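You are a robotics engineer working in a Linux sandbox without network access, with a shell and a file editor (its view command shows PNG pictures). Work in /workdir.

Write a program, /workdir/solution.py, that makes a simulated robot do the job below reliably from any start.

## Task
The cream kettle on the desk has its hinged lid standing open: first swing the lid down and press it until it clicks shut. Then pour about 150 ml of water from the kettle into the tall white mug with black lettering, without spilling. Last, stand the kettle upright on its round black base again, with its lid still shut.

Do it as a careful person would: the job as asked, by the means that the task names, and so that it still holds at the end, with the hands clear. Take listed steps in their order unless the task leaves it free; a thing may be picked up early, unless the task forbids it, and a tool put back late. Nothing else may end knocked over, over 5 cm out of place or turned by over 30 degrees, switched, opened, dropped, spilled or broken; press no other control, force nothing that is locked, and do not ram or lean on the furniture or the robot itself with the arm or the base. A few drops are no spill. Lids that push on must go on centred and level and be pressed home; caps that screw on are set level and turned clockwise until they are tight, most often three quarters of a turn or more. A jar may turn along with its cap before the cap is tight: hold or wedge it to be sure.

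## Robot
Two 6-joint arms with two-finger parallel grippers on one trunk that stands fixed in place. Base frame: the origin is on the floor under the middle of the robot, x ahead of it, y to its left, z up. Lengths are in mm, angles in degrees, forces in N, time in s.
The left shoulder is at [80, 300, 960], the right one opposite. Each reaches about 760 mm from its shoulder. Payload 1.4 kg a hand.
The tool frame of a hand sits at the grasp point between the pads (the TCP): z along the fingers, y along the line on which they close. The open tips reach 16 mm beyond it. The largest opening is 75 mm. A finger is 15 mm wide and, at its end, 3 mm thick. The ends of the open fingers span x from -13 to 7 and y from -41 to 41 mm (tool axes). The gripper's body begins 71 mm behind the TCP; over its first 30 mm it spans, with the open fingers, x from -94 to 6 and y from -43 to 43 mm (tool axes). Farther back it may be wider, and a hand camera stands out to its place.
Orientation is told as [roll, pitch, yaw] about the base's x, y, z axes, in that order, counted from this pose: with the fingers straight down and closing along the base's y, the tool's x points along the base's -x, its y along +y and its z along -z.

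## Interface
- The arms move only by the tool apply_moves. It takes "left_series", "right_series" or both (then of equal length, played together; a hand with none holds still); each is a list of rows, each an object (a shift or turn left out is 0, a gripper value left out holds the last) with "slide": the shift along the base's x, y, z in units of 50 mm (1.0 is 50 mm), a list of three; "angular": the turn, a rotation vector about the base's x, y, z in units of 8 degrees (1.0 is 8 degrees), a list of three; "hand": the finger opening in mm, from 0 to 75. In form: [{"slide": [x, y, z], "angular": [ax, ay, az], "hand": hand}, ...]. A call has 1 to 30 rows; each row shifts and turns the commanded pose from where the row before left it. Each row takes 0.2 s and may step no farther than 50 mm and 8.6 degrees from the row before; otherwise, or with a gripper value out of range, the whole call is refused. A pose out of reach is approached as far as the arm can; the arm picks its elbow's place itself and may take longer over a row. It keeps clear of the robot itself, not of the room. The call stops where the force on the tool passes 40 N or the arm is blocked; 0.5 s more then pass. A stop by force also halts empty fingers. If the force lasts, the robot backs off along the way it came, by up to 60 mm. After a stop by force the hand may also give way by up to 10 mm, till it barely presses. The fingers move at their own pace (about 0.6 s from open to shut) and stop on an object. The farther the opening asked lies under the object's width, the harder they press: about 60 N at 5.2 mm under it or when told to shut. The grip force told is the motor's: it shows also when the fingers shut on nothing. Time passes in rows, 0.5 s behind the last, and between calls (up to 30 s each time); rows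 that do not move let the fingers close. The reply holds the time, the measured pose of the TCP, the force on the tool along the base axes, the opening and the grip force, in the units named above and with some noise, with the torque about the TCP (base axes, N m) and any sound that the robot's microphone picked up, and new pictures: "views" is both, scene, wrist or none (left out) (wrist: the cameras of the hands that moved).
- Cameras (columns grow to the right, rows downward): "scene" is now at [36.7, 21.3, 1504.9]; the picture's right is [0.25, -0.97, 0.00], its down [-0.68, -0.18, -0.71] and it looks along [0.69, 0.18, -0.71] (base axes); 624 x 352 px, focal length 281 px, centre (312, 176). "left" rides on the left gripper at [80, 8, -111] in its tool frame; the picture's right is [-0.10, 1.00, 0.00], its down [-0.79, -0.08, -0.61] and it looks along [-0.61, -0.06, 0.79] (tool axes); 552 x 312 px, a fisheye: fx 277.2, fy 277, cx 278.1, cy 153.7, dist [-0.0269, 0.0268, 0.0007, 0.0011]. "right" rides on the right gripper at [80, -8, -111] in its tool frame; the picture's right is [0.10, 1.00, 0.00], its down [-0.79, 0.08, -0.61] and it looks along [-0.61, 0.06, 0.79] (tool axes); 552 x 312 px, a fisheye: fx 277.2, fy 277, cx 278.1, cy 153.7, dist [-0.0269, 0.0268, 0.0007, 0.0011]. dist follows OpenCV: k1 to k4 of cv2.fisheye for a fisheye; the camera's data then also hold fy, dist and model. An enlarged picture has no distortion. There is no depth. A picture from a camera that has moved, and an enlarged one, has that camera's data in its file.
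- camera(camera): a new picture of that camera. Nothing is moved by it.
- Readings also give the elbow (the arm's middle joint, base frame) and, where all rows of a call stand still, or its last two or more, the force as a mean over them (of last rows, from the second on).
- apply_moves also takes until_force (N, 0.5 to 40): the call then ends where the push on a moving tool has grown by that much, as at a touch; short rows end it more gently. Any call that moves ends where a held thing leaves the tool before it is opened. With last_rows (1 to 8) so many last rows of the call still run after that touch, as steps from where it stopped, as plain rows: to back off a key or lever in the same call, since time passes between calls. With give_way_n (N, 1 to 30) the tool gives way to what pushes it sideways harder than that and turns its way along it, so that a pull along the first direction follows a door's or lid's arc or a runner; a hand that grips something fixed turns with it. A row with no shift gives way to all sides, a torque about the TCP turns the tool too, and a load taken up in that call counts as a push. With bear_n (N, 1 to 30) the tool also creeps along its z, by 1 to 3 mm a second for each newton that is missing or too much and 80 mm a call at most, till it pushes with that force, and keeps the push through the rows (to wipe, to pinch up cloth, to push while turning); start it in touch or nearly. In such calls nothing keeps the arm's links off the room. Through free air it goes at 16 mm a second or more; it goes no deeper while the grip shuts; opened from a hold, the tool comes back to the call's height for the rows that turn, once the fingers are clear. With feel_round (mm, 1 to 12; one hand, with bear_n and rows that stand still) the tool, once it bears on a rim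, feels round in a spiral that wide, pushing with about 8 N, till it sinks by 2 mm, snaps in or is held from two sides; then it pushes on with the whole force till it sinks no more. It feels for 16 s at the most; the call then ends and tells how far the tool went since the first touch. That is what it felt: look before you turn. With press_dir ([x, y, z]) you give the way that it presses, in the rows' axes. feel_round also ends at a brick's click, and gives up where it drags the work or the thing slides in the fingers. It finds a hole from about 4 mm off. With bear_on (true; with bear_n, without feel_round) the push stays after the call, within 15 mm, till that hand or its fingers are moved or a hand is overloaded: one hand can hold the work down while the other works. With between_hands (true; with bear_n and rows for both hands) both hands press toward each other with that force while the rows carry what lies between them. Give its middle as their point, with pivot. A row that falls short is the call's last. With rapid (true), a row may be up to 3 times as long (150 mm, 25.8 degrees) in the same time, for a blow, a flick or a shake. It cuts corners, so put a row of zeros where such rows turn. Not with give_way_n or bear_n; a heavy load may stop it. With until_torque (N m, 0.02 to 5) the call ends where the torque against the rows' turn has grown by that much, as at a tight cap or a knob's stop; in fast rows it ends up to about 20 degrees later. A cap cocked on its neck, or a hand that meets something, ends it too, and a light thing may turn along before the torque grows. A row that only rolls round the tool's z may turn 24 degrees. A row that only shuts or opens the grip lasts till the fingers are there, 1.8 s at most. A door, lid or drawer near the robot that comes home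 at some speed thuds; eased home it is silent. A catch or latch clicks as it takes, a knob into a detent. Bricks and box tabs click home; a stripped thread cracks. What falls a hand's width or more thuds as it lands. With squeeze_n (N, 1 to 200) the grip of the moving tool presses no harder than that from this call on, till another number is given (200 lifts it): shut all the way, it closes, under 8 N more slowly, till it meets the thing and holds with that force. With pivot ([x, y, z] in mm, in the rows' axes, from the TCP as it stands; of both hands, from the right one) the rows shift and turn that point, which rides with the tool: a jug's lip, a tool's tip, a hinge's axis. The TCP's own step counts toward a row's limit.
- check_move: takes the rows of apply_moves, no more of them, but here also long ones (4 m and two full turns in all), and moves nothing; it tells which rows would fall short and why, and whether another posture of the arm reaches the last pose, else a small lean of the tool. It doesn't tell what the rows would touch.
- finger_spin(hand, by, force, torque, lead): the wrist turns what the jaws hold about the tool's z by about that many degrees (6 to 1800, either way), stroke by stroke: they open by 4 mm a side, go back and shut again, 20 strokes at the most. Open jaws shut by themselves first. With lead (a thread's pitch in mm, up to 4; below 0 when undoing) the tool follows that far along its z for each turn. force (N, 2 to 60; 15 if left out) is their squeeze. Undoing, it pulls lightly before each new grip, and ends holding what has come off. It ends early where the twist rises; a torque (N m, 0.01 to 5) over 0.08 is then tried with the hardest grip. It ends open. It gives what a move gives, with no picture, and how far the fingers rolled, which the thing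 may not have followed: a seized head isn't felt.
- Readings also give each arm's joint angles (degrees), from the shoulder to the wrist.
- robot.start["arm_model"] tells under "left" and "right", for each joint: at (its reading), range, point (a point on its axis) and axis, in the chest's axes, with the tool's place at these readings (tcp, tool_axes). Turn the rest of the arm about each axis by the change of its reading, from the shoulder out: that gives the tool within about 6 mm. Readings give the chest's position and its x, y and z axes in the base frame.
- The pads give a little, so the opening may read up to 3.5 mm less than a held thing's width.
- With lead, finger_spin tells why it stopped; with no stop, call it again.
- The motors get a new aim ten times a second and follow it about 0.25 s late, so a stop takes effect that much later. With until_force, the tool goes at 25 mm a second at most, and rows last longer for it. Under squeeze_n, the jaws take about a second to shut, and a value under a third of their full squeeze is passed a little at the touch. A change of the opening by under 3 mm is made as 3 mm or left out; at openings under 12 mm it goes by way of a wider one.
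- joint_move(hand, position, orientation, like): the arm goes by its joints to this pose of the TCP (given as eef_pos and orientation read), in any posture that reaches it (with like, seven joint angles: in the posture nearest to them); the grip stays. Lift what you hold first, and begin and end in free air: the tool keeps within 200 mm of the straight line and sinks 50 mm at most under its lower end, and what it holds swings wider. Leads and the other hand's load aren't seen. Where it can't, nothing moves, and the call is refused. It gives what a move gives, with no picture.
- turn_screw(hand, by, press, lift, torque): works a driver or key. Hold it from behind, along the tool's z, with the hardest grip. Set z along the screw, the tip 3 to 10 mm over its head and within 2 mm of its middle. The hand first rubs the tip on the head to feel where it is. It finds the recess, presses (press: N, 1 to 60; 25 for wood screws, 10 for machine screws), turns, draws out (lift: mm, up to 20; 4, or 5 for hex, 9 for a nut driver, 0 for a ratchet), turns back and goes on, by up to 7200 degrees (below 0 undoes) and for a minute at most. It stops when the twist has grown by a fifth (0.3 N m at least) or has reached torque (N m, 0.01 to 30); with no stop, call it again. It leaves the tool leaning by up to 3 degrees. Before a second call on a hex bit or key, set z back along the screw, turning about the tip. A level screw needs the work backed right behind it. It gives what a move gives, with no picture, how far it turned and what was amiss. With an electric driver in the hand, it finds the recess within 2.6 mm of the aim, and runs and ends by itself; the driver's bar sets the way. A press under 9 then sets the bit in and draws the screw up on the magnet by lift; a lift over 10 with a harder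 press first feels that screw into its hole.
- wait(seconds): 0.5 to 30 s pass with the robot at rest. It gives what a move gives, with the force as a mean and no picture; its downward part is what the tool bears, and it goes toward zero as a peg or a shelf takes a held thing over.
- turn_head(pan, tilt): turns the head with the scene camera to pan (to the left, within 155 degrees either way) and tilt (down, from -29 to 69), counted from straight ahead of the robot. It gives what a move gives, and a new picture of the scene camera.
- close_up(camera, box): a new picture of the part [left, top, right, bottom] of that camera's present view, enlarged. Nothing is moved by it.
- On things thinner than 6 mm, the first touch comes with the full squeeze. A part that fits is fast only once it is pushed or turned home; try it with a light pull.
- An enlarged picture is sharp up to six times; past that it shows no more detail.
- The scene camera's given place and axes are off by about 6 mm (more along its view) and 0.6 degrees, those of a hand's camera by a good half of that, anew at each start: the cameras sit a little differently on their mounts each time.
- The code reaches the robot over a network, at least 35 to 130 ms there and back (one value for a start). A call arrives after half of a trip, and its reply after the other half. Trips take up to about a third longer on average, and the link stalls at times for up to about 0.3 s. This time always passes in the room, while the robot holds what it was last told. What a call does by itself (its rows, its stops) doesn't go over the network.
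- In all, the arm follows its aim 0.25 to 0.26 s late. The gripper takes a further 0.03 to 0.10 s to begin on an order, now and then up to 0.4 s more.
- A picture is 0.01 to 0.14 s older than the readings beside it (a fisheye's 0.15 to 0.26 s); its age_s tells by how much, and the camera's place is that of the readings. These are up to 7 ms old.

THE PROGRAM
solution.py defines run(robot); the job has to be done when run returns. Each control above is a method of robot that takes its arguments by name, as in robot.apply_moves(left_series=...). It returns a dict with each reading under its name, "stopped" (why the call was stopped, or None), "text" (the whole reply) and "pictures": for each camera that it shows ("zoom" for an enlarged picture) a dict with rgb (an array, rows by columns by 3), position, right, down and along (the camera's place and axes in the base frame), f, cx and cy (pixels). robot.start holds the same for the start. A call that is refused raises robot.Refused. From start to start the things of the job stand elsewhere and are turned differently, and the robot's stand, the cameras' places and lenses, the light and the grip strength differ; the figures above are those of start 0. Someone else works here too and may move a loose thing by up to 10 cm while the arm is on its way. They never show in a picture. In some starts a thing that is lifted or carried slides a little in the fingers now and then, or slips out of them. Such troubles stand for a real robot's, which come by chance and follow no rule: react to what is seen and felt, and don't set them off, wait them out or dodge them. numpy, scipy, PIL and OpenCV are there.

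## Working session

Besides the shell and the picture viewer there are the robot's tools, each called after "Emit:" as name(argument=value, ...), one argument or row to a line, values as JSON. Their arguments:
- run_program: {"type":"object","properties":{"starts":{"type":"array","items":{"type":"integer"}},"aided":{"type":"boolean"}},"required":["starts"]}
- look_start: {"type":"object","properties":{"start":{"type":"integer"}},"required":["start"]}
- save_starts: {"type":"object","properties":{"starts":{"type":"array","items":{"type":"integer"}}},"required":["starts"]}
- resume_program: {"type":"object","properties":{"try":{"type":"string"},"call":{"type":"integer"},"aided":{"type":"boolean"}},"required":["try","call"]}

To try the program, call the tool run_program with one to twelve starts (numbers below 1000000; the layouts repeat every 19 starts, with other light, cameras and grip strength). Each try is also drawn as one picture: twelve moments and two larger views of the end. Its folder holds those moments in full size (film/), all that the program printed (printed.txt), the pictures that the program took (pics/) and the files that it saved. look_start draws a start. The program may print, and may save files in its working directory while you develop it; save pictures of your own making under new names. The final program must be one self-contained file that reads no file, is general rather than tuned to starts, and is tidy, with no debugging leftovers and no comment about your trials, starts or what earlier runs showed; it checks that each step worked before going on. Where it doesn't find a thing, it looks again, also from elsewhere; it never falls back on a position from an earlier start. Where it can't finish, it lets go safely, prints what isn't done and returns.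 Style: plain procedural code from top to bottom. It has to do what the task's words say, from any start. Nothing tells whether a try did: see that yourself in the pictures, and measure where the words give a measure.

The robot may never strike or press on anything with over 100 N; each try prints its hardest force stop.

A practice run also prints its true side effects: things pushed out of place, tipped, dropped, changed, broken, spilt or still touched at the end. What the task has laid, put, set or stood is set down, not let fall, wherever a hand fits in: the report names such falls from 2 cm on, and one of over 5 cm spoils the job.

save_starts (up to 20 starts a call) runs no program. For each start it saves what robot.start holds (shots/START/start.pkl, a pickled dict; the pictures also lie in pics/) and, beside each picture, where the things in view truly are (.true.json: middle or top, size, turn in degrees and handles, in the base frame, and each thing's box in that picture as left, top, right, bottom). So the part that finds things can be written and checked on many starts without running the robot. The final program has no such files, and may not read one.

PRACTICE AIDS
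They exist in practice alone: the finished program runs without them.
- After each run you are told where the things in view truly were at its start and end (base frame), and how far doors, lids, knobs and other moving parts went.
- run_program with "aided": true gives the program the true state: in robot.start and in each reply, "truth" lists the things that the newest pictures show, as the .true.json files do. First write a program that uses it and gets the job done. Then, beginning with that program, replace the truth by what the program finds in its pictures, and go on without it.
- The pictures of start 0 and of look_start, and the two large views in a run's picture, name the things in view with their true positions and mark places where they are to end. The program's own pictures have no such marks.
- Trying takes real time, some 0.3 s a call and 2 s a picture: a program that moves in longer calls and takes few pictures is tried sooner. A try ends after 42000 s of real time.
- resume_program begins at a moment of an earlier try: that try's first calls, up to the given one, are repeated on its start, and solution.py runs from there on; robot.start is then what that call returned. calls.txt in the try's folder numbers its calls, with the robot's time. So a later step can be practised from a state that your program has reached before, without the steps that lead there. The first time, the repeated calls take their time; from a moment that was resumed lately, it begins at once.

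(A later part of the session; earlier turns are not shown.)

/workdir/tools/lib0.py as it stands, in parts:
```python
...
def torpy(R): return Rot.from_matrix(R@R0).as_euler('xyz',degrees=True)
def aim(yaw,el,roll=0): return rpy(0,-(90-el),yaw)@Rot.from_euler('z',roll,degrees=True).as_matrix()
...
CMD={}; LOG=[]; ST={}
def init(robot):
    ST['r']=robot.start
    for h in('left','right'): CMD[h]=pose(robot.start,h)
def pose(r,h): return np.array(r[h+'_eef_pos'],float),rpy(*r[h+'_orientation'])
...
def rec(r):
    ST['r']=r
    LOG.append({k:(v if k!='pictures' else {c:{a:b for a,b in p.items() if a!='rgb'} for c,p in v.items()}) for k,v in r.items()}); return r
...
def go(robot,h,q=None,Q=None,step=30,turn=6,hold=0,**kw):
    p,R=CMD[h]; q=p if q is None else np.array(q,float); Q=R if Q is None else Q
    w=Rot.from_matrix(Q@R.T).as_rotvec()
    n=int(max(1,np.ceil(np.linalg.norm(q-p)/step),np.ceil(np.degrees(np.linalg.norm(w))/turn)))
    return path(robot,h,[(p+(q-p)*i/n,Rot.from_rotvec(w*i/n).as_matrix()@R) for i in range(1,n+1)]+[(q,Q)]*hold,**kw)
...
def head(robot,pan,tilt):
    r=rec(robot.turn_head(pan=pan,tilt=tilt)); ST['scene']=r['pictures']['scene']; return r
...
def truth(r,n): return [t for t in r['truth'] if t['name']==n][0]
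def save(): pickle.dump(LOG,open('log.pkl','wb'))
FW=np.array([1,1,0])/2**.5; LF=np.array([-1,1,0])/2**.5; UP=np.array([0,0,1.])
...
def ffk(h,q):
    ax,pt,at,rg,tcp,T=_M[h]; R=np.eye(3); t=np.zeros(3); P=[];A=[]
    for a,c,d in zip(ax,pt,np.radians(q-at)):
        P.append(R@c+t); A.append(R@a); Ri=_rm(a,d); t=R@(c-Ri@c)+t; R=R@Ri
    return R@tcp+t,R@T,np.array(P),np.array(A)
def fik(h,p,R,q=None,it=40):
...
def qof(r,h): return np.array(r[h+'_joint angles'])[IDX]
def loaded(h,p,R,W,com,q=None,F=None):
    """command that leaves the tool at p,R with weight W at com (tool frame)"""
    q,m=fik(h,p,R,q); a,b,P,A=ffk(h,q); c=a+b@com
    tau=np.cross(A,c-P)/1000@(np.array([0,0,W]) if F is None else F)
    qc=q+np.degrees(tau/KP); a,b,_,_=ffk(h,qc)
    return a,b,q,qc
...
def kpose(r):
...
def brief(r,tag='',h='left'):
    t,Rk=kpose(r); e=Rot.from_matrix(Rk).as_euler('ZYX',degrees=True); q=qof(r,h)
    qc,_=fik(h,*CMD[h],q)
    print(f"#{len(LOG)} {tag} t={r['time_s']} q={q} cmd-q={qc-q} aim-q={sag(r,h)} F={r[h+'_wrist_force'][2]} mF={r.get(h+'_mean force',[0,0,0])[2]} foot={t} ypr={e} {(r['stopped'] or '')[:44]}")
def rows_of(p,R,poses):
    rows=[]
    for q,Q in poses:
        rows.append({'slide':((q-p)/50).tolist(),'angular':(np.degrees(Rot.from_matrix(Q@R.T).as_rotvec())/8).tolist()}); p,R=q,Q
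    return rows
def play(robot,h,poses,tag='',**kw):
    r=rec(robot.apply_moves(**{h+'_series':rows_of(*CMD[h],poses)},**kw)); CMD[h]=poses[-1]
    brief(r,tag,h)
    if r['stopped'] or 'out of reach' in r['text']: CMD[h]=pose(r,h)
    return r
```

Emit:
resume_program(
  try="006_start0",
  call=35,
  aided=true,
)

```text
start 0: the program ran to its end; ended at 57 s after 2 calls; force stops 0; side effects: kettle is still touched; picture: runs/017_start0/film.png
truly, at the start (base frame, mm): kettle lid middle [578.0, 82.0, 1022.0], turned to 81.7 degrees (shut 0.0, open 82.0); kettle middle [593.0, 98.0, 864.0], turned -135.0 degrees; tall mug middle [548.0, -165.0, 813.0], turned -65.0 degrees; word block middle [453.0, -318.0, 957.0], turned -135.0 degrees; kettle switch middle [508.0, 149.0, 788.0], turned to 0.0 degrees (shut 0.0, open 14.0); sequin jar middle [516.0, -368.0, 983.0], turned -135.0 degrees; sealed sequin tube middle [516.0, -368.0, 976.0], turned -135.0 degrees; kettle base middle [615.0, 120.0, 761.0], turned -135.0 degrees; sequin jar lid middle [516.0, -368.0, 1062.0], turned -135.0 degrees; sequin jar middle [544.0, -453.0, 983.0], turned -135.0 degrees; sealed sequin tube middle [544.0, -453.0, 976.0], turned -135.0 degrees; desk top right drawer middle [566.0, 125.0, 636.0], slid to 0.0 (shut 0.0, open 330.0); sequin jar lid middle [544.0, -453.0, 1062.0], turned -135.0 degrees; paper holder middle [477.0, -534.0, 1025.0], turned -135.0 degrees; banded paper bundle middle [506.0, -503.0, 1063.0], turned -135.0 degrees; banded paper bundle middle [486.0, -523.0, 1063.0], turned -135.0 degrees
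truly, at the end (base frame, mm): kettle lid middle [618.0, 117.0, 965.0], turned to -0.0 degrees (shut 0.0, open 82.0); kettle middle [598.0, 96.0, 864.0], turned -133.0 degrees; tall mug middle [548.0, -165.0, 813.0], turned -65.0 degrees; kettle base top [617.0, 120.0, 767.0], turned -15.0 degrees; kettle switch middle [512.0, 145.0, 788.0], turned to 0.0 degrees (shut 0.0, open 14.0); kettle base middle [617.0, 120.0, 761.0], turned -135.0 degrees; word block middle [453.0, -318.0, 957.0], turned -135.0 degrees; tape dispenser middle [728.0, -120.0, 786.0], turned -130.0 degrees; sequin jar middle [516.0, -368.0, 983.0], turned -135.0 degrees; sealed sequin tube middle [516.0, -368.0, 976.0], turned -135.0 degrees; tape runner middle [822.0, -27.0, 766.0], turned -55.0 degrees; sequin jar lid middle [516.0, -368.0, 1062.0], turned -135.0 degrees; sequin jar middle [544.0, -453.0, 983.0], turned -135.0 degrees; sealed sequin tube middle [544.0, -453.0, 976.0], turned -135.0 degrees; gel pen middle [901.0, -7.0, 826.0], turned -134.0 degrees; gel pen middle [914.0, -28.0, 826.0], turned -136.0 degrees
truly, parts that move: kettle lid turns from 0 (shut) to 82 (open) degrees: 81.7 at the start, -0 to 81.7 on the way, -0 at the end; kettle switch turns from 0 (shut) to 14 (open) degrees: 0 at the start, 0 to 0 on the way, 0 at the end; desk top right drawer slides from 0 (shut) to 330 (open) mm: 0 at the start, 0 to 0 on the way, 0 at the end
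#1 W4.0 dz0 t=55.3 q=[ 26.   43.  118.  -63.3  70.9  -1.1] cmd-q=[-0.9 -1.4 -1.1 -5.4 -1.8 -2.7] aim-q=[-0.1 -1.6 -1.4 -6.7  0.9 -4.5] F=-3.4 mF=0 foot=[620.3 119.  766.7] ypr=[46.8 -0.6 -0. ] 
#2 W8.0 dz0 t=57.2 q=[ 25.9  43.2 118.  -63.2  70.9  -0.1] cmd-q=[ -0.8  -3.2  -2.2 -11.2  -1.6  -6.7] aim-q=[ 0.3 -0.2  0.1  0.8 -1.3 -1.4] F=-1.5 mF=0 foot=[620.2 119.2 766.3] ypr=[47.  -0.2 -0.1] stopped in row 4 (left hand): the arm was bl
```

```bash
cd /workdir && for n in 005 006 007 008 009; do echo "== $n"; grep -a '^#' runs/${n}_start0/printed.txt | sed -E 's/ o=.* q=/ q=/; s/\[.stops so far.*//; s/the commanded pose.*//' | cut -c1-220 | tail -9; done; tail -22 runs/007_start0/solution.py
```

```text
== 005
#3  t=30.2 l p=[ 608.5  160.2 1002.5] dp=[ 6.2 -0.8 17.5] dR=[-0.4 -2.8 -0.6] F=[4.0, -0.5, 1.4] T=[0.03, 0.06, 0.0] q=[  9  26   0  87   7  67 -14]  
#4 bear 8 t=32.4 l p=[ 615.7  159.9 1000.4] dp=[13.4 -1.1 15.4] dR=[-0.9 -6.6 -0.4] F=[3.0, -0.6, 4.7] T=[0.01, 0.05, 0.0] q=[  9  26   0  90   0  67 -14]  
#5 bear 14 t=34.6 l p=[626.  161.  993.5] dp=[23.7 -0.   8.5] dR=[ -1.5 -11.4  -0.1] F=[1.3, -0.1, 6.1] T=[-0.04, 0.0, -0.01] q=[  8  27   0  94 -10  67 -14]  
#6 bear 20 t=36.8 l p=[637.8 163.8 984.2] dp=[35.5  2.8 -0.8] dR=[ -2.2 -16.3   0.3] F=[-1.4, 1.4, 10.4] T=[-0.03, 0.21, 0.0] q=[  8  29   0  98 -20  67 -14]  
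#7 bear 26 t=39.5 l p=[653.4 164.6 991.9] dp=[0. 0. 0.] dR=[0. 0. 0.] F=[-1.1, 0.6, 1.9] T=[0.04, -0.14, 0.01] q=[  8  32   0  99 -33  66 -14] stopped in row 8 (left hand): the arm was blocked (hand on something outside)
#9 still t=40.7 l p=[652.5 164.8 989.3] dp=[-0.9  0.2 -2.6] dR=[ 0.1  0.6 -0. ] F=[-1.1, 0.6, 1.2] T=[0.01, -0.12, -0.04] q=[  8  32   0  99 -33  66 -14]  
#10  t=42.7 l p=[ 628.3  182.9 1043.3] dp=[-3.  -3.1 -6. ] dR=[-0.2  1.2  0. ] F=[-6.7, -0.5, -1.3] T=[0.0, -0.09, 0.0] q=[  6  32   0  66  27  65 -15]  
#11  t=45.1 l p=[435.4 125.1 945.9] dp=[  0.    0.9 -14.1] dR=[ 0.6  2.6 -0.1] F=[4.4, -0.1, 0.3] T=[0.02, 0.05, -0.03] q=[ 17   0   0 129  -4  66 -15]  
#13  t=47.0 l p=[477.   82.1 869.3] dp=[ 0.6  1.7 -5.7] dR=[0.5 1.1 0. ] F=[-1.6, 1.4, 1.8] T=[0.08, 0.01, 0.02] q=[ 19  29   0 140 -67  65  -5]  
== 006
#2  t=49.4 l p=[488.7  71.  867.7] dp=[-2.9 -0.4 -4.3] dR=[ 0.3  0.9 -0.4] F=[-1.3, 0.8, 2.6] T=[0.07, 0.04, -0.03] q=[ 20  33   0 137 -71  65  -4]  
#3  t=52.0 l p=[541.8  14.  863.1] dp=[-5.  -2.2  1.1] dR=[-0.3 -0.3 -0.6] F=[-5.6, 2.1, 2.9] T=[-0.08, -0.23, 0.06] q=[ 25  43   0 118 -63  70  -3]  
#4 grip t=53.8 l p=[539.4   9.9 863.3] dp=[-7.4 -6.3  1.3] dR=[-1.7  1.3 -1.1] F=[-5.5, 2.4, 2.9] T=[-0.49, -0.15, 0.18] q=[ 25  43   0 118 -63  69  -1]  
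#6 lift t=56.1 l p=[538.9  10.9 866.4] dp=[ -7.9  -5.3 -20.6] dR=[-0.5  2.7 -1.1] F=[2.3, -0.6, -6.5] T=[-0.77, -0.49, -0.19] q=[ 25  42   0 118 -59  69  -1]  
#7 lift t=58.3 l p=[534.4  13.9 872.3] dp=[-12.4  -2.3 -39.7] dR=[ 1.1  5.8 -1.3] F=[3.1, -1.3, -8.9] T=[-0.7, -0.4, -0.19] q=[ 25  38   0 118 -52  69  -2]  
#8 lift t=60.5 l p=[527.6  16.1 879.3] dp=[-19.2  -0.1 -57.7] dR=[ 2.3  9.2 -1.2] F=[2.2, -1.5, -10.2] T=[-0.72, -0.28, -0.19] q=[ 25  35   0 118 -45  69  -1]  
#9 lift t=62.9 l p=[520.6  19.4 886.2] dp=[-26.2   3.2 -75.8] dR=[ 3.2 12.5 -0.9] F=[0.9, -0.7, -11.4] T=[-0.79, -0.1, -0.17] q=[ 25  32   0 117 -38  69  -1]  
#10 lift t=65.5 l p=[512.7  21.2 889.3] dp=[0. 0. 0.] dR=[0. 0. 0.] F=[-0.5, -0.2, -1.5] T=[-0.16, -0.31, 0.24] q=[ 25  29   0 116 -30  68   1] stopped in row 8 (left hand): the arm was blocked; 
#12 wait t=71.2 l p=[512.6  21.2 889.1] dp=[-0.1  0.  -0.2] dR=[ 0.1 -0.  -0.1] F=[0.0, -0.2, -2.0] T=[-0.3, -0.35, 0.11] q=[ 25  29   0 116 -30  68   0]  
== 007
#1 W3 t=56.3 l p=[539.9   9.4 864.8] dp=[-10.5   2.1 -31.8] dR=[1.1 7.  0.1] F=[-4.8, 1.3, -0.7] T=[-0.51, 0.36, 0.13] q=[ 25  43   0 118 -63  69  -1]  
#2 W6 t=58.7 l p=[541.1  10.  866.2] dp=[-17.6   4.3 -64.9] dR=[ 2.3 13.9 -0. ] F=[-5.6, 2.0, -1.2] T=[-0.59, 0.67, 0.17] q=[ 25  43   0 118 -63  69  -1]  
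#3 W8 t=61.4 l p=[539.7   8.8 864. ] dp=[0. 0. 0.] dR=[0. 0. 0.] F=[-1.7, -0.1, -0.4] T=[-0.27, -0.05, 0.31] q=[ 25  43   0 118 -63  69   0] stopped in row 8 (left hand): the arm was blocked; 
#4 wait t=66.9 l p=[539.7   8.8 864.1] dp=[0.  0.  0.1] dR=[-0.  -0.1 -0. ] F=[0.4, 0.2, -1.7] T=[-0.38, -0.07, 0.08] q=[ 25  43   0 118 -63  69   0]  
== 008
#1  t=60.6 l p=[520.3  18.3 882.3] dp=[0. 0. 0.] dR=[0. 0. 0.] F=[-4.5, 1.0, -4.3] T=[-0.71, 0.19, 0.04] q=[ 25  32   0 118 -42  69   0] stopped in row 28 (left hand): the arm was blocked; 
#2 wait t=63.2 l p=[520.2  18.4 881.8] dp=[-0.1  0.1 -0.5] dR=[ 0.2 -0.1 -0.1] F=[-2.1, 1.2, -2.7] T=[-0.57, 0.25, 0.2] q=[ 25  32   0 118 -42  69   0]  
#3 wait t=65.8 l p=[520.2  18.3 881.5] dp=[-0.1  0.  -0.8] dR=[ 0.3 -0.1 -0.1] F=[-2.5, -0.2, -2.7] T=[-0.55, 0.23, 0.19] q=[ 25  32   0 118 -42  69   0]  
#4 wait t=68.4 l p=[520.2  18.4 881.4] dp=[-0.1  0.1 -0.9] dR=[ 0.3 -0.2 -0.2] F=[-2.3, 1.2, -3.2] T=[-0.52, 0.23, 0.22] q=[ 25  32   0 118 -42  69   0]  
== 009
#1  t=60.6 l p=[527.   18.1 917.4] dp=[0. 0. 0.] dR=[0. 0. 0.] F=[1.5, -2.0, -13.2] T=[-1.44, 0.43, 0.03] q=[ 25  28   0 115 -34  70  -1] stopped in row 28 (left hand): the arm was blocked; 
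#2 wait t=63.2 l p=[521.   20.5 906.3] dp=[ -6.    2.4 -11.1] dR=[ 0.8  1.5 -0.2] F=[0.6, -0.2, -11.3] T=[-1.03, 0.89, 0.06] q=[ 25  28   0 116 -33  70  -1]  
#3 wait t=65.8 l p=[521.1  20.5 906.5] dp=[ -5.9   2.4 -10.9] dR=[ 0.8  1.5 -0.2] F=[0.1, -1.0, -11.7] T=[-1.08, 0.83, 0.04] q=[ 25  28   0 116 -33  70  -1]  
    return q,(mar if np.linalg.norm(e)<1 else -np.linalg.norm(e))

KP=np.array([80,80,80,10,10,10.])
def qof(r,h): return np.array(r[h+'_joint angles'])[IDX]
def loaded(h,p,R,W,com,q=None,F=None):
    """command that leaves the tool at p,R with weight W at com (tool frame)"""
    q,m=fik(h,p,R,q); a,b,P,A=ffk(h,q); c=a+b@com
    tau=np.cross(A,c-P)/1000@(np.array([0,0,W]) if F is None else F)
    qc=q+np.degrees(tau/KP); a,b,_,_=ffk(h,qc)
    return a,b,q,qc
def run(robot):
    init(robot); h='left'
    ST['scene']=robot.start['pictures'].get('scene')
    p,R=CMD[h]; q=qof(robot.start,h)
    com=R.T@(np.array([620,117,850.])-p); print(com)
    for W,dz in [(3,0),(6,0),(8,5),(10,10),(11,20),(12,30),(12,45),(12,60)]:
        a,b,q,qc=loaded(h,p+UP*dz,R,W,com,q); print(W,dz,qc-q,a-p)
        r=go(robot,h,a,b,step=6,turn=2,hold=3,tag=f'W{W}'); kinfo(r)
        if r['stopped']: break
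    r=rec(robot.wait(seconds=5)); show(r,'left','wait'); kinfo(r)
    r=head(robot,0,48); kinfo(r)
    save()
```

```bash
cd /workdir && cat > exp11.py <<'EOF'
def run(robot):
    init(robot); h='left'
    p,R=CMD[h]; q=qof(robot.start,h); CMD[h]=(p+np.array([7.4,6.3,-1.3]),R)
    com=R.T@(np.array([620,117,850.])-p)
    def errs(r,tag):
        p,R=pose(r,h); q=qof(r,h); qc,_=fik(h,*CMD[h],q)
        print(tag,np.linalg.norm(p-CMD[h][0]).round(),np.degrees(Rot.from_matrix(R@CMD[h][1].T).magnitude()).round(1),qc-q,r[h+'_wrist_force'][2],kpose(r)[0],(r['stopped'] or '')[30:70])
    for Ws in (np.r_[-2,-4,-5:-14:-1],np.r_[2,4,5:17:.6]):
        F0=0
        for F in Ws:
            P=[loaded(h,p,R,f,com,q)[:2] for f in np.linspace(F0,F,5)[1:]]; F0=F
            r=rec(robot.apply_moves(left_series=rows_of(*CMD[h],P))); CMD[h]=P[-1]
            errs(r,f'W{F:.1f}')
            if r['stopped']: CMD[h]=pose(r,h); break
        if F<0: go(robot,h,p,R)
EOF
cat tools/lib0.py exp11.py > solution.py
```

```text
(no output)
```

Emit:
resume_program(
  try="006_start0",
  call=35,
  aided=true,
)

```text
start 0: the program ran to its end; ended at 74 s after 14 calls; force stops 0; side effects: kettle is still touched; picture: runs/018_start0/film.png
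truly, at the start (base frame, mm): kettle lid middle [578.0, 82.0, 1022.0], turned to 81.7 degrees (shut 0.0, open 82.0); kettle middle [593.0, 98.0, 864.0], turned -135.0 degrees; tall mug middle [548.0, -165.0, 813.0], turned -65.0 degrees; word block middle [453.0, -318.0, 957.0], turned -135.0 degrees; kettle switch middle [508.0, 149.0, 788.0], turned to 0.0 degrees (shut 0.0, open 14.0); sequin jar middle [516.0, -368.0, 983.0], turned -135.0 degrees; sealed sequin tube middle [516.0, -368.0, 976.0], turned -135.0 degrees; kettle base middle [615.0, 120.0, 761.0], turned -135.0 degrees; sequin jar lid middle [516.0, -368.0, 1062.0], turned -135.0 degrees; sequin jar middle [544.0, -453.0, 983.0], turned -135.0 degrees; sealed sequin tube middle [544.0, -453.0, 976.0], turned -135.0 degrees; desk top right drawer middle [566.0, 125.0, 636.0], slid to 0.0 (shut 0.0, open 330.0); sequin jar lid middle [544.0, -453.0, 1062.0], turned -135.0 degrees; paper holder middle [477.0, -534.0, 1025.0], turned -135.0 degrees; banded paper bundle middle [506.0, -503.0, 1063.0], turned -135.0 degrees; banded paper bundle middle [486.0, -523.0, 1063.0], turned -135.0 degrees
truly, at the end (base frame, mm): kettle lid middle [618.0, 116.0, 965.0], turned to -0.0 degrees (shut 0.0, open 82.0); kettle middle [599.0, 96.0, 864.0], turned -134.0 degrees; tall mug middle [548.0, -165.0, 813.0], turned -65.0 degrees; kettle base top [617.0, 120.0, 767.0], turned -15.0 degrees; kettle switch middle [512.0, 145.0, 788.0], turned to 0.0 degrees (shut 0.0, open 14.0); kettle base middle [617.0, 120.0, 761.0], turned -135.0 degrees; word block middle [453.0, -318.0, 957.0], turned -135.0 degrees; tape dispenser middle [728.0, -120.0, 786.0], turned -130.0 degrees; sequin jar middle [516.0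, -368.0, 983.0], turned -135.0 degrees; sealed sequin tube middle [516.0, -368.0, 976.0], turned -135.0 degrees; tape runner middle [822.0, -27.0, 766.0], turned -55.0 degrees; sequin jar lid middle [516.0, -368.0, 1062.0], turned -135.0 degrees; sequin jar middle [544.0, -453.0, 983.0], turned -135.0 degrees; sealed sequin tube middle [544.0, -453.0, 976.0], turned -135.0 degrees; gel pen middle [901.0, -7.0, 826.0], turned -134.0 degrees; gel pen middle [914.0, -28.0, 826.0], turned -136.0 degrees
truly, parts that move: kettle lid turns from 0 (shut) to 82 (open) degrees: 81.7 at the start, -0 to 81.7 on the way, -0 at the end; kettle switch turns from 0 (shut) to 14 (open) degrees: 0 at the start, 0 to 0 on the way, 0 at the end; desk top right drawer slides from 0 (shut) to 330 (open) mm: 0 at the start, 0 to 0 on the way, 0 at the end
W-2.0 24.0 4.8 [-0.9  0.7  0.6  3.1 -1.9  0.6] 2.4 [620.  118.1 766. ] 
W-4.0 46.0 9.3 [-0.9  1.4  1.1  5.9 -2.1  1.8] 4.1 [620.  118.1 766. ] 
W-5.0 57.0 11.6 [-0.9  1.8  1.4  7.3 -2.2  2.5] 3.3 [620.  118.1 766. ] 
W-6.0 68.0 13.9 [-0.9  2.1  1.7  8.7 -2.1  3. ] 4.8 [620.  118.1 766. ] 
W-7.0 78.0 16.1 [-0.9  2.5  2.   9.9 -2.2  3.6] 7.8 [620.  118.1 766. ] 
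W-8.0 89.0 18.2 [-1.   2.9  2.3 11.1 -2.3  4.1] 6.7 [620.  118.1 766. ] 
W-9.0 105.0 21.9 [-0.8  3.6  2.5 13.1 -2.5  5.4] 0.9 [620.  118.2 766. ] the arm was blocked; the commanded pose 
#8  t=65.0 l p=[539.7   9.1 863.8] dp=[ 0.3 -1.1  0.7] dR=[-0.7  0.5  1. ] F=[0.3, -2.3, 0.0] T=[0.04, -0.12, 0.38] o=20.2 g=59.8 q=[ 25  43   0 118 -63  70   0]  
W2.0 22.0 5.2 [-0.3 -0.8 -0.5 -2.7 -1.1 -2.3] -2.3 [620.2 118.6 766.2] 
W4.0 45.0 9.8 [-0.3 -1.5 -1.1 -5.3 -0.9 -3.6] 0.3 [620.1 118.6 766.2] 
W5.0 55.0 12.1 [-0.2 -1.8 -1.3 -6.7 -0.8 -4.2] -6.4 [620.1 118.6 766.2] 
W5.6 62.0 13.5 [-0.2 -2.  -1.5 -7.6 -0.6 -4.6] -4.2 [620.2 118.7 766.1] 
W6.2 69.0 14.8 [-0.4 -2.3 -1.7 -8.5 -0.6 -4.9] -5.7 [620.2 118.7 766.1] 
W6.8 79.0 17.0 [-0.3 -2.7 -1.8 -9.4 -0.6 -6. ] -0.6 [620.2 118.7 766.1] the arm was blocked; the commanded pose
```

```bash
cd /workdir && tail -25 runs/006_start0/solution.py; tail -12 runs/005_start0/solution.py
```

```text
def kinfo(r,tag=''):
    o=[]
    for t in r.get('truth',[]):
        if t['name']=='kettle': o.append(f"K c={t['centre']} yaw={t['yaw']} tilt={t['tilt']} h={t['handles'][0]}")
        if t['name']=='kettle lid': o.append(f"lid={t['now']} piv={t['pivot']} ax={t['axis']}")
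        if t['name'] in('kettle','tall mug'):
            x={k:v for k,v in t.items() if k not in ('name','centre','yaw','tilt','now','handles','size','foot_top_z','box')}
            if x: o.append(str(x))
    print('      ',tag,' | '.join(o))
def run(robot):
    init(robot)
    H=np.array([527,36,0.])
    head(robot,0,48)
    R=aim(-45,8)
    r=go(robot,'left',H+LF*50+UP*872,R,hold=2,views='wrist',hand=45)
    r=go(robot,'left',H-LF*28+UP*862,R,step=10,hold=2,views='wrist'); kinfo(r)
    r=path(robot,'left',[CMD['left']]*5,hand=0,tag='grip',views='wrist'); kinfo(r)
    r=zoom(robot,H+UP*880+FW*50,160); kinfo(r)
    for i in range(5):
        r=go(robot,'left',CMD['left'][0]+UP*25,R,step=5,hold=3,tag='lift',views='wrist' if i==4 else 'none'); kinfo(r)
        if r['stopped']: break
    r=zoom(robot,H+UP*930+FW*50,200); kinfo(r)
    r=rec(robot.wait(seconds=5)); show(r,'left','wait'); kinfo(r)
    save()
    r=go(robot,'left',P+UP*985,R,step=5,hold=2,views='both'); kinfo(r)
    for n in (8,14,20,26,30):
        r=path(robot,'left',[CMD['left']]*8,bear_n=n,press_dir=[0,0,-1],tag=f'bear {n}'); kinfo(r)
        if 'click' in r['text'] or r['stopped']: break
    r=zoom(robot,K+UP*980,110); kinfo(r)
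    r=path(robot,'left',[CMD['left']]*3,tag='still')
    CMD['left']=pose(r,'left')
    r=go(robot,'left',CMD['left'][0]+UP*60+LF*30,R,hold=2)
    r=go(robot,'left',K-124*FW+LF*130+UP*960,aim(-45,30),hand=45,hold=1)
    r=zoom(robot,K+UP*900,160); kinfo(r)
    r=go(robot,'left',K-126*FW+LF*70+UP*875,aim(-45,10),hold=2,views='wrist')
    save()
```

```bash
cd /workdir && cat >> tools/lib0.py <<'EOF'
def quiet(robot,h,q=None,Q=None,step=30,turn=6,hold=0,hand=None,**kw):
    p,R=CMD[h]; q=p if q is None else np.array(q,float); Q=R if Q is None else Q
    w=Rot.from_matrix(Q@R.T).as_rotvec()
    n=int(max(1,np.ceil(np.linalg.norm(q-p)/step),np.ceil(np.degrees(np.linalg.norm(w))/turn)))
    rows=rows_of(p,R,[(p+(q-p)*i/n,Rot.from_rotvec(w*i/n).as_matrix()@R) for i in range(1,n+1)]+[(q,Q)]*hold)
    if hand is not None:
        for x in rows: x['hand']=hand
    r=rec(robot.apply_moves(**{h+'_series':rows},**kw)); CMD[h]=(q,Q)
    if r['stopped'] or 'out of reach' in r['text']: CMD[h]=pose(r,h)
    return r
def ramp(robot,h,p,R,com,Ws,tag):
    q=qof(ST['r'],h); F0=0; last=''
    for F in Ws:
        P=[loaded(h,p,R,f,com,q)[:2] for f in np.linspace(F0,F,int(abs(F-F0)//2+3))[1:]]; F0=F
        r=rec(robot.apply_moves(**{h+'_series':rows_of(*CMD[h],P)})); CMD[h]=P[-1]
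        if r['stopped'] or 'out of reach' in r['text']: CMD[h]=pose(r,h); break
        a,b=pose(r,h); qm=qof(r,h); qc,_=fik(h,*CMD[h],qm)
        last=f"W={F:.1f} {np.linalg.norm(a-CMD[h][0]):.0f} mm {np.degrees(Rot.from_matrix(b@CMD[h][1].T).magnitude()):.1f} deg {qc-qm} F={r[h+'_wrist_force'][2]}"
    print(tag,'last ok',last,(r['stopped'] or '')[30:55],'reach' if 'out of reach' in r['text'] else '')
    quiet(robot,h,p,R)
EOF
cat > exp12.py <<'EOF'
def run(robot):
    init(robot); h='left'
    r=head(robot,0,48); K=np.array(truth(r,'kettle base')['centre'])*[1,1,0]; H=K-124.5*FW
    R=aim(-45,8)
    quiet(robot,h,H+LF*130+UP*960,aim(-45,30),hand=50)
    quiet(robot,h,H+LF*60+UP*875,R)
    quiet(robot,h,H-LF*25+UP*862,R,step=10)
    r=quiet(robot,h,hand=0,hold=4)
    p,R=pose(r,h); quiet(robot,h,p,R); print('opening',r['left_opening'])
    com=R.T@(K+UP*850-p)
    ramp(robot,h,p,R,com,-np.r_[5:14:.4],'L down')
    ramp(robot,h,p,R,com,np.r_[4:11:.3],'L up')
    h='right'; S=K-FW*255+LF*45
    for el,Ws in ((40,np.r_[9:30:1.]),):
        yaw=np.degrees(np.arctan2(S[1]+300,S[0]-60)); R=aim(yaw,el)
        quiet(robot,h,S+UP*900,R,hand=0); quiet(robot,h,S+UP*775,R)
        r=quiet(robot,h,S+UP*750,R,hold=2); p,R=pose(r,h); quiet(robot,h,p,R)
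        ramp(robot,h,p,R,np.array([0,0,16.]),-Ws,f'R el{el}')
        quiet(robot,h,p+UP*120,R)
EOF
cat tools/lib0.py exp12.py > solution.py
```

```text
(no output)
```

Emit:
run_program(
  starts=[0,19,38],
  aided=true,
)

```text
start 0: the program ran to its end; ended at 47 s after 37 calls; force stops 0; side effects: kettle is still touched; picture: runs/019_start0/film.png
truly, at the start (base frame, mm): kettle lid middle [578.0, 82.0, 1022.0], turned to 81.7 degrees (shut 0.0, open 82.0); kettle middle [593.0, 98.0, 864.0], turned -135.0 degrees; tall mug middle [548.0, -165.0, 813.0], turned -65.0 degrees; word block middle [453.0, -318.0, 957.0], turned -135.0 degrees; kettle switch middle [508.0, 149.0, 788.0], turned to 0.0 degrees (shut 0.0, open 14.0); sequin jar middle [516.0, -368.0, 983.0], turned -135.0 degrees; sealed sequin tube middle [516.0, -368.0, 976.0], turned -135.0 degrees; kettle base middle [615.0, 120.0, 761.0], turned -135.0 degrees; sequin jar lid middle [516.0, -368.0, 1062.0], turned -135.0 degrees; sequin jar middle [544.0, -453.0, 983.0], turned -135.0 degrees; sealed sequin tube middle [544.0, -453.0, 976.0], turned -135.0 degrees; desk top right drawer middle [566.0, 125.0, 636.0], slid to 0.0 (shut 0.0, open 330.0); sequin jar lid middle [544.0, -453.0, 1062.0], turned -135.0 degrees; paper holder middle [477.0, -534.0, 1025.0], turned -135.0 degrees; banded paper bundle middle [506.0, -503.0, 1063.0], turned -135.0 degrees; banded paper bundle middle [486.0, -523.0, 1063.0], turned -135.0 degrees
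truly, at the end (base frame, mm): kettle lid middle [583.0, 83.0, 1022.0], turned to 81.8 degrees (shut 0.0, open 82.0); kettle middle [598.0, 99.0, 864.0], turned -133.0 degrees; tall mug middle [548.0, -165.0, 813.0], turned -65.0 degrees; kettle switch middle [511.0, 148.0, 788.0], turned to 0.0 degrees (shut 0.0, open 14.0); kettle base middle [615.0, 120.0, 761.0], turned -135.0 degrees; desk top right drawer middle [566.0, 125.0, 636.0], slid to 0.0 (shut 0.0, open 330.0); tape dispenser middle [728.0, -120.0, 786.0], turned -130.0 degrees; tape runner middle [822.0, -27.0, 766.0], turned -55.0 degrees; word block middle [453.0, -318.0, 957.0], turned -135.0 degrees; gel pen middle [901.0, -7.0, 826.0], turned -134.0 degrees; gel pen middle [914.0, -28.0, 826.0], turned -136.0 degrees; gel pen middle [920.0, 24.0, 826.0], turned -136.0 degrees; sequin jar middle [516.0, -368.0, 983.0], turned -135.0 degrees; sealed sequin tube middle [516.0, -368.0, 976.0], turned -135.0 degrees; pen cup middle [930.0, -4.0, 805.0], turned -135.0 degrees; desk bottom right drawer middle [562.0, 129.0, 472.0], slid to 0.0 (shut 0.0, open 330.0)
truly, parts that move: kettle lid turns from 0 (shut) to 82 (open) degrees: 81.7 at the start, 81.7 to 81.9 on the way, 81.8 at the end; kettle switch turns from 0 (shut) to 14 (open) degrees: 0 at the start, 0 to 0 on the way, 0 at the end; desk top right drawer slides from 0 (shut) to 330 (open) mm: 0 at the start, 0 to 0 on the way, 0 at the end; desk bottom right drawer slides from 0 (shut) to 330 (open) mm: 0 at the start, 0 to 0 on the way, 0 at the end
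opening 20.3
L down last ok W=-8.2 89 mm 18.4 deg [-0.1  2.9  2.2 11.3 -0.1  4.2] F=7.0 the arm was blocked; the  
L up last ok W=4.6 51 mm 10.9 deg [ 0.1 -1.7 -1.3 -6.1  0.4 -3.9] F=-2.1 the arm was blocked; the  
R el40 last ok W=-16.0 111 mm 20.8 deg [ 0.1  4.7  2.3 13.7 -0.3  0.4] F=16.4  the arm was blocked (han

start 19: the program ran to its end; ended at 47 s after 38 calls; force stops 0; side effects: kettle is still touched; picture: runs/019_start19/film.png
truly, at the start (base frame, mm): kettle lid middle [578.0, 82.0, 1022.0], turned to 81.7 degrees (shut 0.0, open 82.0); kettle middle [593.0, 98.0, 864.0], turned -135.0 degrees; tall mug middle [548.0, -165.0, 813.0], turned -65.0 degrees; word block middle [453.0, -318.0, 957.0], turned -135.0 degrees; kettle switch middle [508.0, 149.0, 788.0], turned to 0.0 degrees (shut 0.0, open 14.0); sequin jar middle [516.0, -368.0, 983.0], turned -135.0 degrees; sealed sequin tube middle [516.0, -368.0, 976.0], turned -135.0 degrees; kettle base middle [615.0, 120.0, 761.0], turned -135.0 degrees; sequin jar lid middle [516.0, -368.0, 1062.0], turned -135.0 degrees; sequin jar middle [544.0, -453.0, 983.0], turned -135.0 degrees; sealed sequin tube middle [544.0, -453.0, 976.0], turned -135.0 degrees; desk top right drawer middle [566.0, 125.0, 636.0], slid to 0.0 (shut 0.0, open 330.0); sequin jar lid middle [544.0, -453.0, 1062.0], turned -135.0 degrees; paper holder middle [477.0, -534.0, 1025.0], turned -135.0 degrees; banded paper bundle middle [506.0, -503.0, 1063.0], turned -135.0 degrees; banded paper bundle middle [486.0, -523.0, 1063.0], turned -135.0 degrees
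truly, at the end (base frame, mm): kettle lid middle [583.0, 82.0, 1022.0], turned to 81.8 degrees (shut 0.0, open 82.0); kettle middle [598.0, 98.0, 864.0], turned -133.0 degrees; tall mug middle [548.0, -165.0, 813.0], turned -65.0 degrees; kettle switch middle [510.0, 146.0, 788.0], turned to 0.0 degrees (shut 0.0, open 14.0); kettle base middle [615.0, 120.0, 761.0], turned -135.0 degrees; desk top right drawer middle [566.0, 125.0, 636.0], slid to 0.0 (shut 0.0, open 330.0); tape dispenser middle [728.0, -120.0, 786.0], turned -130.0 degrees; tape runner middle [822.0, -27.0, 766.0], turned -55.0 degrees; word block middle [453.0, -318.0, 957.0], turned -135.0 degrees; gel pen middle [901.0, -7.0, 826.0], turned -134.0 degrees; gel pen middle [914.0, -28.0, 826.0], turned -136.0 degrees; gel pen middle [920.0, 24.0, 826.0], turned -136.0 degrees; sequin jar middle [516.0, -368.0, 983.0], turned -135.0 degrees; sealed sequin tube middle [516.0, -368.0, 976.0], turned -135.0 degrees; pen cup middle [930.0, -4.0, 805.0], turned -135.0 degrees; desk bottom right drawer middle [562.0, 129.0, 472.0], slid to 0.0 (shut 0.0, open 330.0)
truly, parts that move: kettle lid turns from 0 (shut) to 82 (open) degrees: 81.7 at the start, 81.7 to 81.9 on the way, 81.8 at the end; kettle switch turns from 0 (shut) to 14 (open) degrees: 0 at the start, 0 to 0 on the way, 0 at the end; desk top right drawer slides from 0 (shut) to 330 (open) mm: 0 at the start, 0 to 0 on the way, 0 at the end; desk bottom right drawer slides from 0 (shut) to 330 (open) mm: 0 at the start, 0 to 0 on the way, 0 at the end
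opening 20.3
L down last ok W=-8.2 89 mm 18.3 deg [-0.   2.8  2.3 11.2 -0.1  4.3] F=8.0 the arm was blocked; the  
L up last ok W=5.2 58 mm 12.4 deg [-0.  -1.8 -1.4 -7.   0.4 -4.1] F=-3.3 the arm was blocked; the  
R el40 last ok W=-15.0 108 mm 20.0 deg [ 0.   4.3  2.5 13.3 -0.5  0.5] F=15.0  the arm was blocked (han

start 38: the program ran to its end; ended at 50 s after 39 calls; force stops 0; side effects: kettle is still touched; picture: runs/019_start38/film.png
truly, at the start (base frame, mm): kettle lid middle [578.0, 82.0, 1022.0], turned to 81.7 degrees (shut 0.0, open 82.0); kettle middle [593.0, 98.0, 864.0], turned -135.0 degrees; tall mug middle [548.0, -165.0, 813.0], turned -65.0 degrees; word block middle [453.0, -318.0, 957.0], turned -135.0 degrees; kettle switch middle [508.0, 149.0, 788.0], turned to 0.0 degrees (shut 0.0, open 14.0); sequin jar middle [516.0, -368.0, 983.0], turned -135.0 degrees; sealed sequin tube middle [516.0, -368.0, 976.0], turned -135.0 degrees; kettle base middle [615.0, 120.0, 761.0], turned -135.0 degrees; sequin jar lid middle [516.0, -368.0, 1062.0], turned -135.0 degrees; sequin jar middle [544.0, -453.0, 983.0], turned -135.0 degrees; sealed sequin tube middle [544.0, -453.0, 976.0], turned -135.0 degrees; desk top right drawer middle [566.0, 125.0, 636.0], slid to 0.0 (shut 0.0, open 330.0); sequin jar lid middle [544.0, -453.0, 1062.0], turned -135.0 degrees; paper holder middle [477.0, -534.0, 1025.0], turned -135.0 degrees; banded paper bundle middle [506.0, -503.0, 1063.0], turned -135.0 degrees; banded paper bundle middle [486.0, -523.0, 1063.0], turned -135.0 degrees
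truly, at the end (base frame, mm): kettle lid middle [583.0, 81.0, 1022.0], turned to 81.8 degrees (shut 0.0, open 82.0); kettle middle [598.0, 98.0, 864.0], turned -133.0 degrees; tall mug middle [548.0, -165.0, 813.0], turned -65.0 degrees; kettle switch middle [511.0, 146.0, 788.0], turned to 0.0 degrees (shut 0.0, open 14.0); kettle base middle [615.0, 120.0, 761.0], turned -135.0 degrees; tape dispenser middle [728.0, -120.0, 786.0], turned -130.0 degrees; desk top right drawer middle [566.0, 125.0, 636.0], slid to 0.0 (shut 0.0, open 330.0); tape runner middle [822.0, -27.0, 766.0], turned -55.0 degrees; word block middle [453.0, -318.0, 957.0], turned -135.0 degrees; gel pen middle [901.0, -7.0, 826.0], turned -134.0 degrees; gel pen middle [914.0, -28.0, 826.0], turned -136.0 degrees; gel pen middle [920.0, 24.0, 826.0], turned -136.0 degrees; sequin jar middle [516.0, -368.0, 983.0], turned -135.0 degrees; sealed sequin tube middle [516.0, -368.0, 976.0], turned -135.0 degrees; pen cup middle [930.0, -4.0, 805.0], turned -135.0 degrees; desk bottom right drawer middle [562.0, 129.0, 472.0], slid to 0.0 (shut 0.0, open 330.0)
truly, parts that move: kettle lid turns from 0 (shut) to 82 (open) degrees: 81.7 at the start, 81.7 to 81.9 on the way, 81.8 at the end; kettle switch turns from 0 (shut) to 14 (open) degrees: 0 at the start, 0 to 0 on the way, 0 at the end; desk top right drawer slides from 0 (shut) to 330 (open) mm: 0 at the start, 0 to 0 on the way, 0 at the end; desk bottom right drawer slides from 0 (shut) to 330 (open) mm: 0 at the start, 0 to 0 on the way, 0 at the end
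opening 20.3
L down last ok W=-9.0 97 mm 20.1 deg [-0.   3.2  2.4 12.2 -0.2  4.8] F=7.9 the arm was blocked; the  
L up last ok W=5.2 57 mm 12.3 deg [-0.  -1.7 -1.5 -7.1  0.4 -3.9] F=-3.0 the arm was blocked; the  
R el40 last ok W=-14.0 98 mm 18.6 deg [ 0.1  4.1  1.8 12.8 -0.4  0.3] F=13.5  the arm was blocked (han
```

```bash
cd /workdir && cat > exp13.py <<'EOF'
def run(robot):
    init(robot); h='left'
    p,R=CMD[h]; q=qof(robot.start,h); CMD[h]=(p+np.array([7.4,6.3,-1.3]),R)
    com=R.T@(np.array([620,117,850.])-p); quiet(robot,h,p,R)
    a,b,_,_=loaded(h,p,R,8.5,com,q)
    for kw in (dict(give_way_n=30),dict(until_force=40),dict(until_torque=5),dict(pivot=[0,0,0]),dict(bear_n=1,press_dir=[0,0,1]),dict(squeeze_n=200)):
        P=[loaded(h,p,R,w,com,q)[:2] for w in np.linspace(0,8.5,7)[1:]]
        try: r=play(robot,h,P,str(kw),**kw)
        except robot.Refused as e: print(kw,e)
        quiet(robot,h,p,R)
    r=rec(robot.joint_move(hand=h,position=a.tolist(),orientation=torpy(b).tolist())); CMD[h]=(a,b); brief(r,'joint'); print(r['text'][-300:])
    save()
EOF
cat tools/lib0.py exp13.py > solution.py
```

```text
(no output)
```

Emit:
resume_program(
  try="006_start0",
  call=35,
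  aided=true,
)

```text
start 0: the program ran to its end; ended at 77 s after 14 calls; force stops 0; side effects: kettle is still touched; picture: runs/020_start0/film.png
truly, at the start (base frame, mm): kettle lid middle [578.0, 82.0, 1022.0], turned to 81.7 degrees (shut 0.0, open 82.0); kettle middle [593.0, 98.0, 864.0], turned -135.0 degrees; tall mug middle [548.0, -165.0, 813.0], turned -65.0 degrees; word block middle [453.0, -318.0, 957.0], turned -135.0 degrees; kettle switch middle [508.0, 149.0, 788.0], turned to 0.0 degrees (shut 0.0, open 14.0); sequin jar middle [516.0, -368.0, 983.0], turned -135.0 degrees; sealed sequin tube middle [516.0, -368.0, 976.0], turned -135.0 degrees; kettle base middle [615.0, 120.0, 761.0], turned -135.0 degrees; sequin jar lid middle [516.0, -368.0, 1062.0], turned -135.0 degrees; sequin jar middle [544.0, -453.0, 983.0], turned -135.0 degrees; sealed sequin tube middle [544.0, -453.0, 976.0], turned -135.0 degrees; desk top right drawer middle [566.0, 125.0, 636.0], slid to 0.0 (shut 0.0, open 330.0); sequin jar lid middle [544.0, -453.0, 1062.0], turned -135.0 degrees; paper holder middle [477.0, -534.0, 1025.0], turned -135.0 degrees; banded paper bundle middle [506.0, -503.0, 1063.0], turned -135.0 degrees; banded paper bundle middle [486.0, -523.0, 1063.0], turned -135.0 degrees
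truly, at the end (base frame, mm): kettle lid middle [620.0, 115.0, 965.0], turned to -0.0 degrees (shut 0.0, open 82.0); kettle middle [600.0, 96.0, 864.0], turned -135.0 degrees; tall mug middle [548.0, -165.0, 813.0], turned -65.0 degrees; kettle base top [617.0, 120.0, 767.0], turned -15.0 degrees; kettle switch middle [514.0, 147.0, 788.0], turned to 0.0 degrees (shut 0.0, open 14.0); kettle base middle [617.0, 120.0, 761.0], turned -135.0 degrees; word block middle [453.0, -318.0, 957.0], turned -135.0 degrees; tape dispenser middle [728.0, -120.0, 786.0], turned -130.0 degrees; sequin jar middle [516.0, -368.0, 983.0], turned -135.0 degrees; sealed sequin tube middle [516.0, -368.0, 976.0], turned -135.0 degrees; tape runner middle [822.0, -27.0, 766.0], turned -55.0 degrees; sequin jar lid middle [516.0, -368.0, 1062.0], turned -135.0 degrees; sequin jar middle [544.0, -453.0, 983.0], turned -135.0 degrees; sealed sequin tube middle [544.0, -453.0, 976.0], turned -135.0 degrees; gel pen middle [901.0, -7.0, 826.0], turned -134.0 degrees; gel pen middle [914.0, -28.0, 826.0], turned -136.0 degrees
truly, parts that move: kettle lid turns from 0 (shut) to 82 (open) degrees: 81.7 at the start, -0 to 81.7 on the way, -0 at the end; kettle switch turns from 0 (shut) to 14 (open) degrees: 0 at the start, 0 to 0 on the way, 0 at the end; desk top right drawer slides from 0 (shut) to 330 (open) mm: 0 at the start, 0 to 0 on the way, 0 at the end
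#2 {'give_way_n': 30} t=57.0 q=[ 26.   43.2 118.  -63.2  71.1  -0.1] cmd-q=[ -0.9  -3.4  -2.3 -11.9  -1.8  -7. ] aim-q=[ 0.2 -0.4 -0.1  0.2 -0.7 -1.7] F=-1.7 mF=0 foot=[619.2 118.4 765.9] ypr=[47.   0.1 -0. ] stopped in row 6 (left hand): the arm was bl
#4 {'until_force': 40} t=62.9 q=[ 25.3  43.1 118.  -63.   68.7  -0.5] cmd-q=[ -0.2  -3.3  -2.3 -12.1   0.6  -6.6] aim-q=[-0.1 -0.4 -0.1  0.   0.  -1.8] F=-1.9 mF=0 foot=[620.7 117.3 765.9] ypr=[45.2  0.1  0. ] stopped in row 6 (left hand): the arm was bl
#6 {'until_torque': 5} t=66.1 q=[ 25.2  43.1 118.  -63.   68.5  -0.5] cmd-q=[ -0.1  -3.3  -2.3 -12.1   0.8  -6.6] aim-q=[ 0.1 -0.4 -0.2 -1.9 -0.6 -1.1] F=-0.8 mF=0 foot=[621.  117.1 766. ] ypr=[45.  0.  0.] stopped in row 6 (left hand): the arm was bl
#8 {'pivot': [0, 0, 0]} t=69.1 q=[ 25.   43.1 118.  -63.   68.5  -0.4] cmd-q=[  0.1  -3.3  -2.3 -12.1   0.8  -6.7] aim-q=[-0.3 -0.3 -0.1 -0.  -0.  -1.4] F=-1.2 mF=0 foot=[621.4 117.  766. ] ypr=[45.  -0.  -0.1] stopped in row 6 (left hand): the arm was bl
#10 {'bear_n': 1, 'press_dir': [0, 0, 1]} t=72.2 q=[ 25.   43.1 118.  -62.8  68.5  -0.5] cmd-q=[  0.1  -3.3  -2.3 -12.3   0.8  -6.6] aim-q=[-0.2 -0.5 -0.4 -0.6 -1.  -0.6] F=-1.9 mF=0 foot=[621.5 117.5 766.2] ypr=[45.  -0.2  0. ] stopped in row 6 (left hand): the arm was bl
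#12 {'squeeze_n': 200} t=75.4 q=[ 25.   43.1 118.  -62.9  68.5  -0.4] cmd-q=[  0.1  -3.3  -2.3 -12.2   0.8  -6.7] aim-q=[-0.1 -0.6 -0.4 -0.8 -1.4 -0.7] F=-2.0 mF=0 foot=[621.5 117.9 766.2] ypr=[45.1 -0.2  0. ] stopped in row 6 (left hand): the arm was bl
#14 joint t=77.1 q=[ 25.2  42.7 118.  -63.   68.7  -1.3] cmd-q=[ -0.1  -2.9  -2.3 -12.1   0.6  -5.8] aim-q=[ -0.2  -3.9  -2.8 -12.8   1.2  -5.4] F=-10.0 mF=0 foot=[622.  117.7 766.2] ypr=[44.9 -0.2 -0.1] 
, -0.01]
right_opening: 75.0
right_grasp_force: 0.0
right_joint angles: [11.1, 7.8, 0.0, 118.8, 54.0, 90.3, 10.9]
right_elbow: [115.0, -288.9, 1222.0]
chest position: [0.1, -0.1, 960.0]
chest axes: [[1.0, 0.0, -0.0002], [0.0, 1.0, 0.0], [0.0002, 0.0, 1.0]]
head pan, tilt: [0.0, 48.0]
stops so far: 7
```

```bash
cd /workdir && cat >> tools/lib0.py <<'EOF'
def q7(q): return np.insert(q,2,0).tolist()
def jm(robot,h,qc,tag='',say=True):
    a,b,_,_=ffk(h,qc)
    r=rec(robot.joint_move(hand=h,position=a.tolist(),orientation=torpy(b).tolist(),like=q7(qc))); CMD[h]=(a,b)
    if say: brief(r,tag,h)
    return r
EOF
cat > exp14.py <<'EOF'
def run(robot):
    init(robot); h='left'
    p,R=CMD[h]; q=qof(robot.start,h); CMD[h]=(p+np.array([7.4,6.3,-1.3]),R)
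    com=R.T@(np.array([620,117,850.])-p); quiet(robot,h,p,R)
    for W,dz in [(6,0),(10,0),(13,0),(14,10),(14,30),(14,60),(14,100),(14,100),(13,100),(12,100),(11,100),(10,100)]:
        a,b,q,qc=loaded(h,p+UP*dz,R,W,com,q)
        r=jm(robot,h,qc,f'W{W} dz{dz}')
        if r['stopped']: break
    print(r['text'])
    r=rec(robot.wait(seconds=3)); brief(r,'wait')
    save()
EOF
cat tools/lib0.py exp14.py > solution.py
```

```text
(no output)
```

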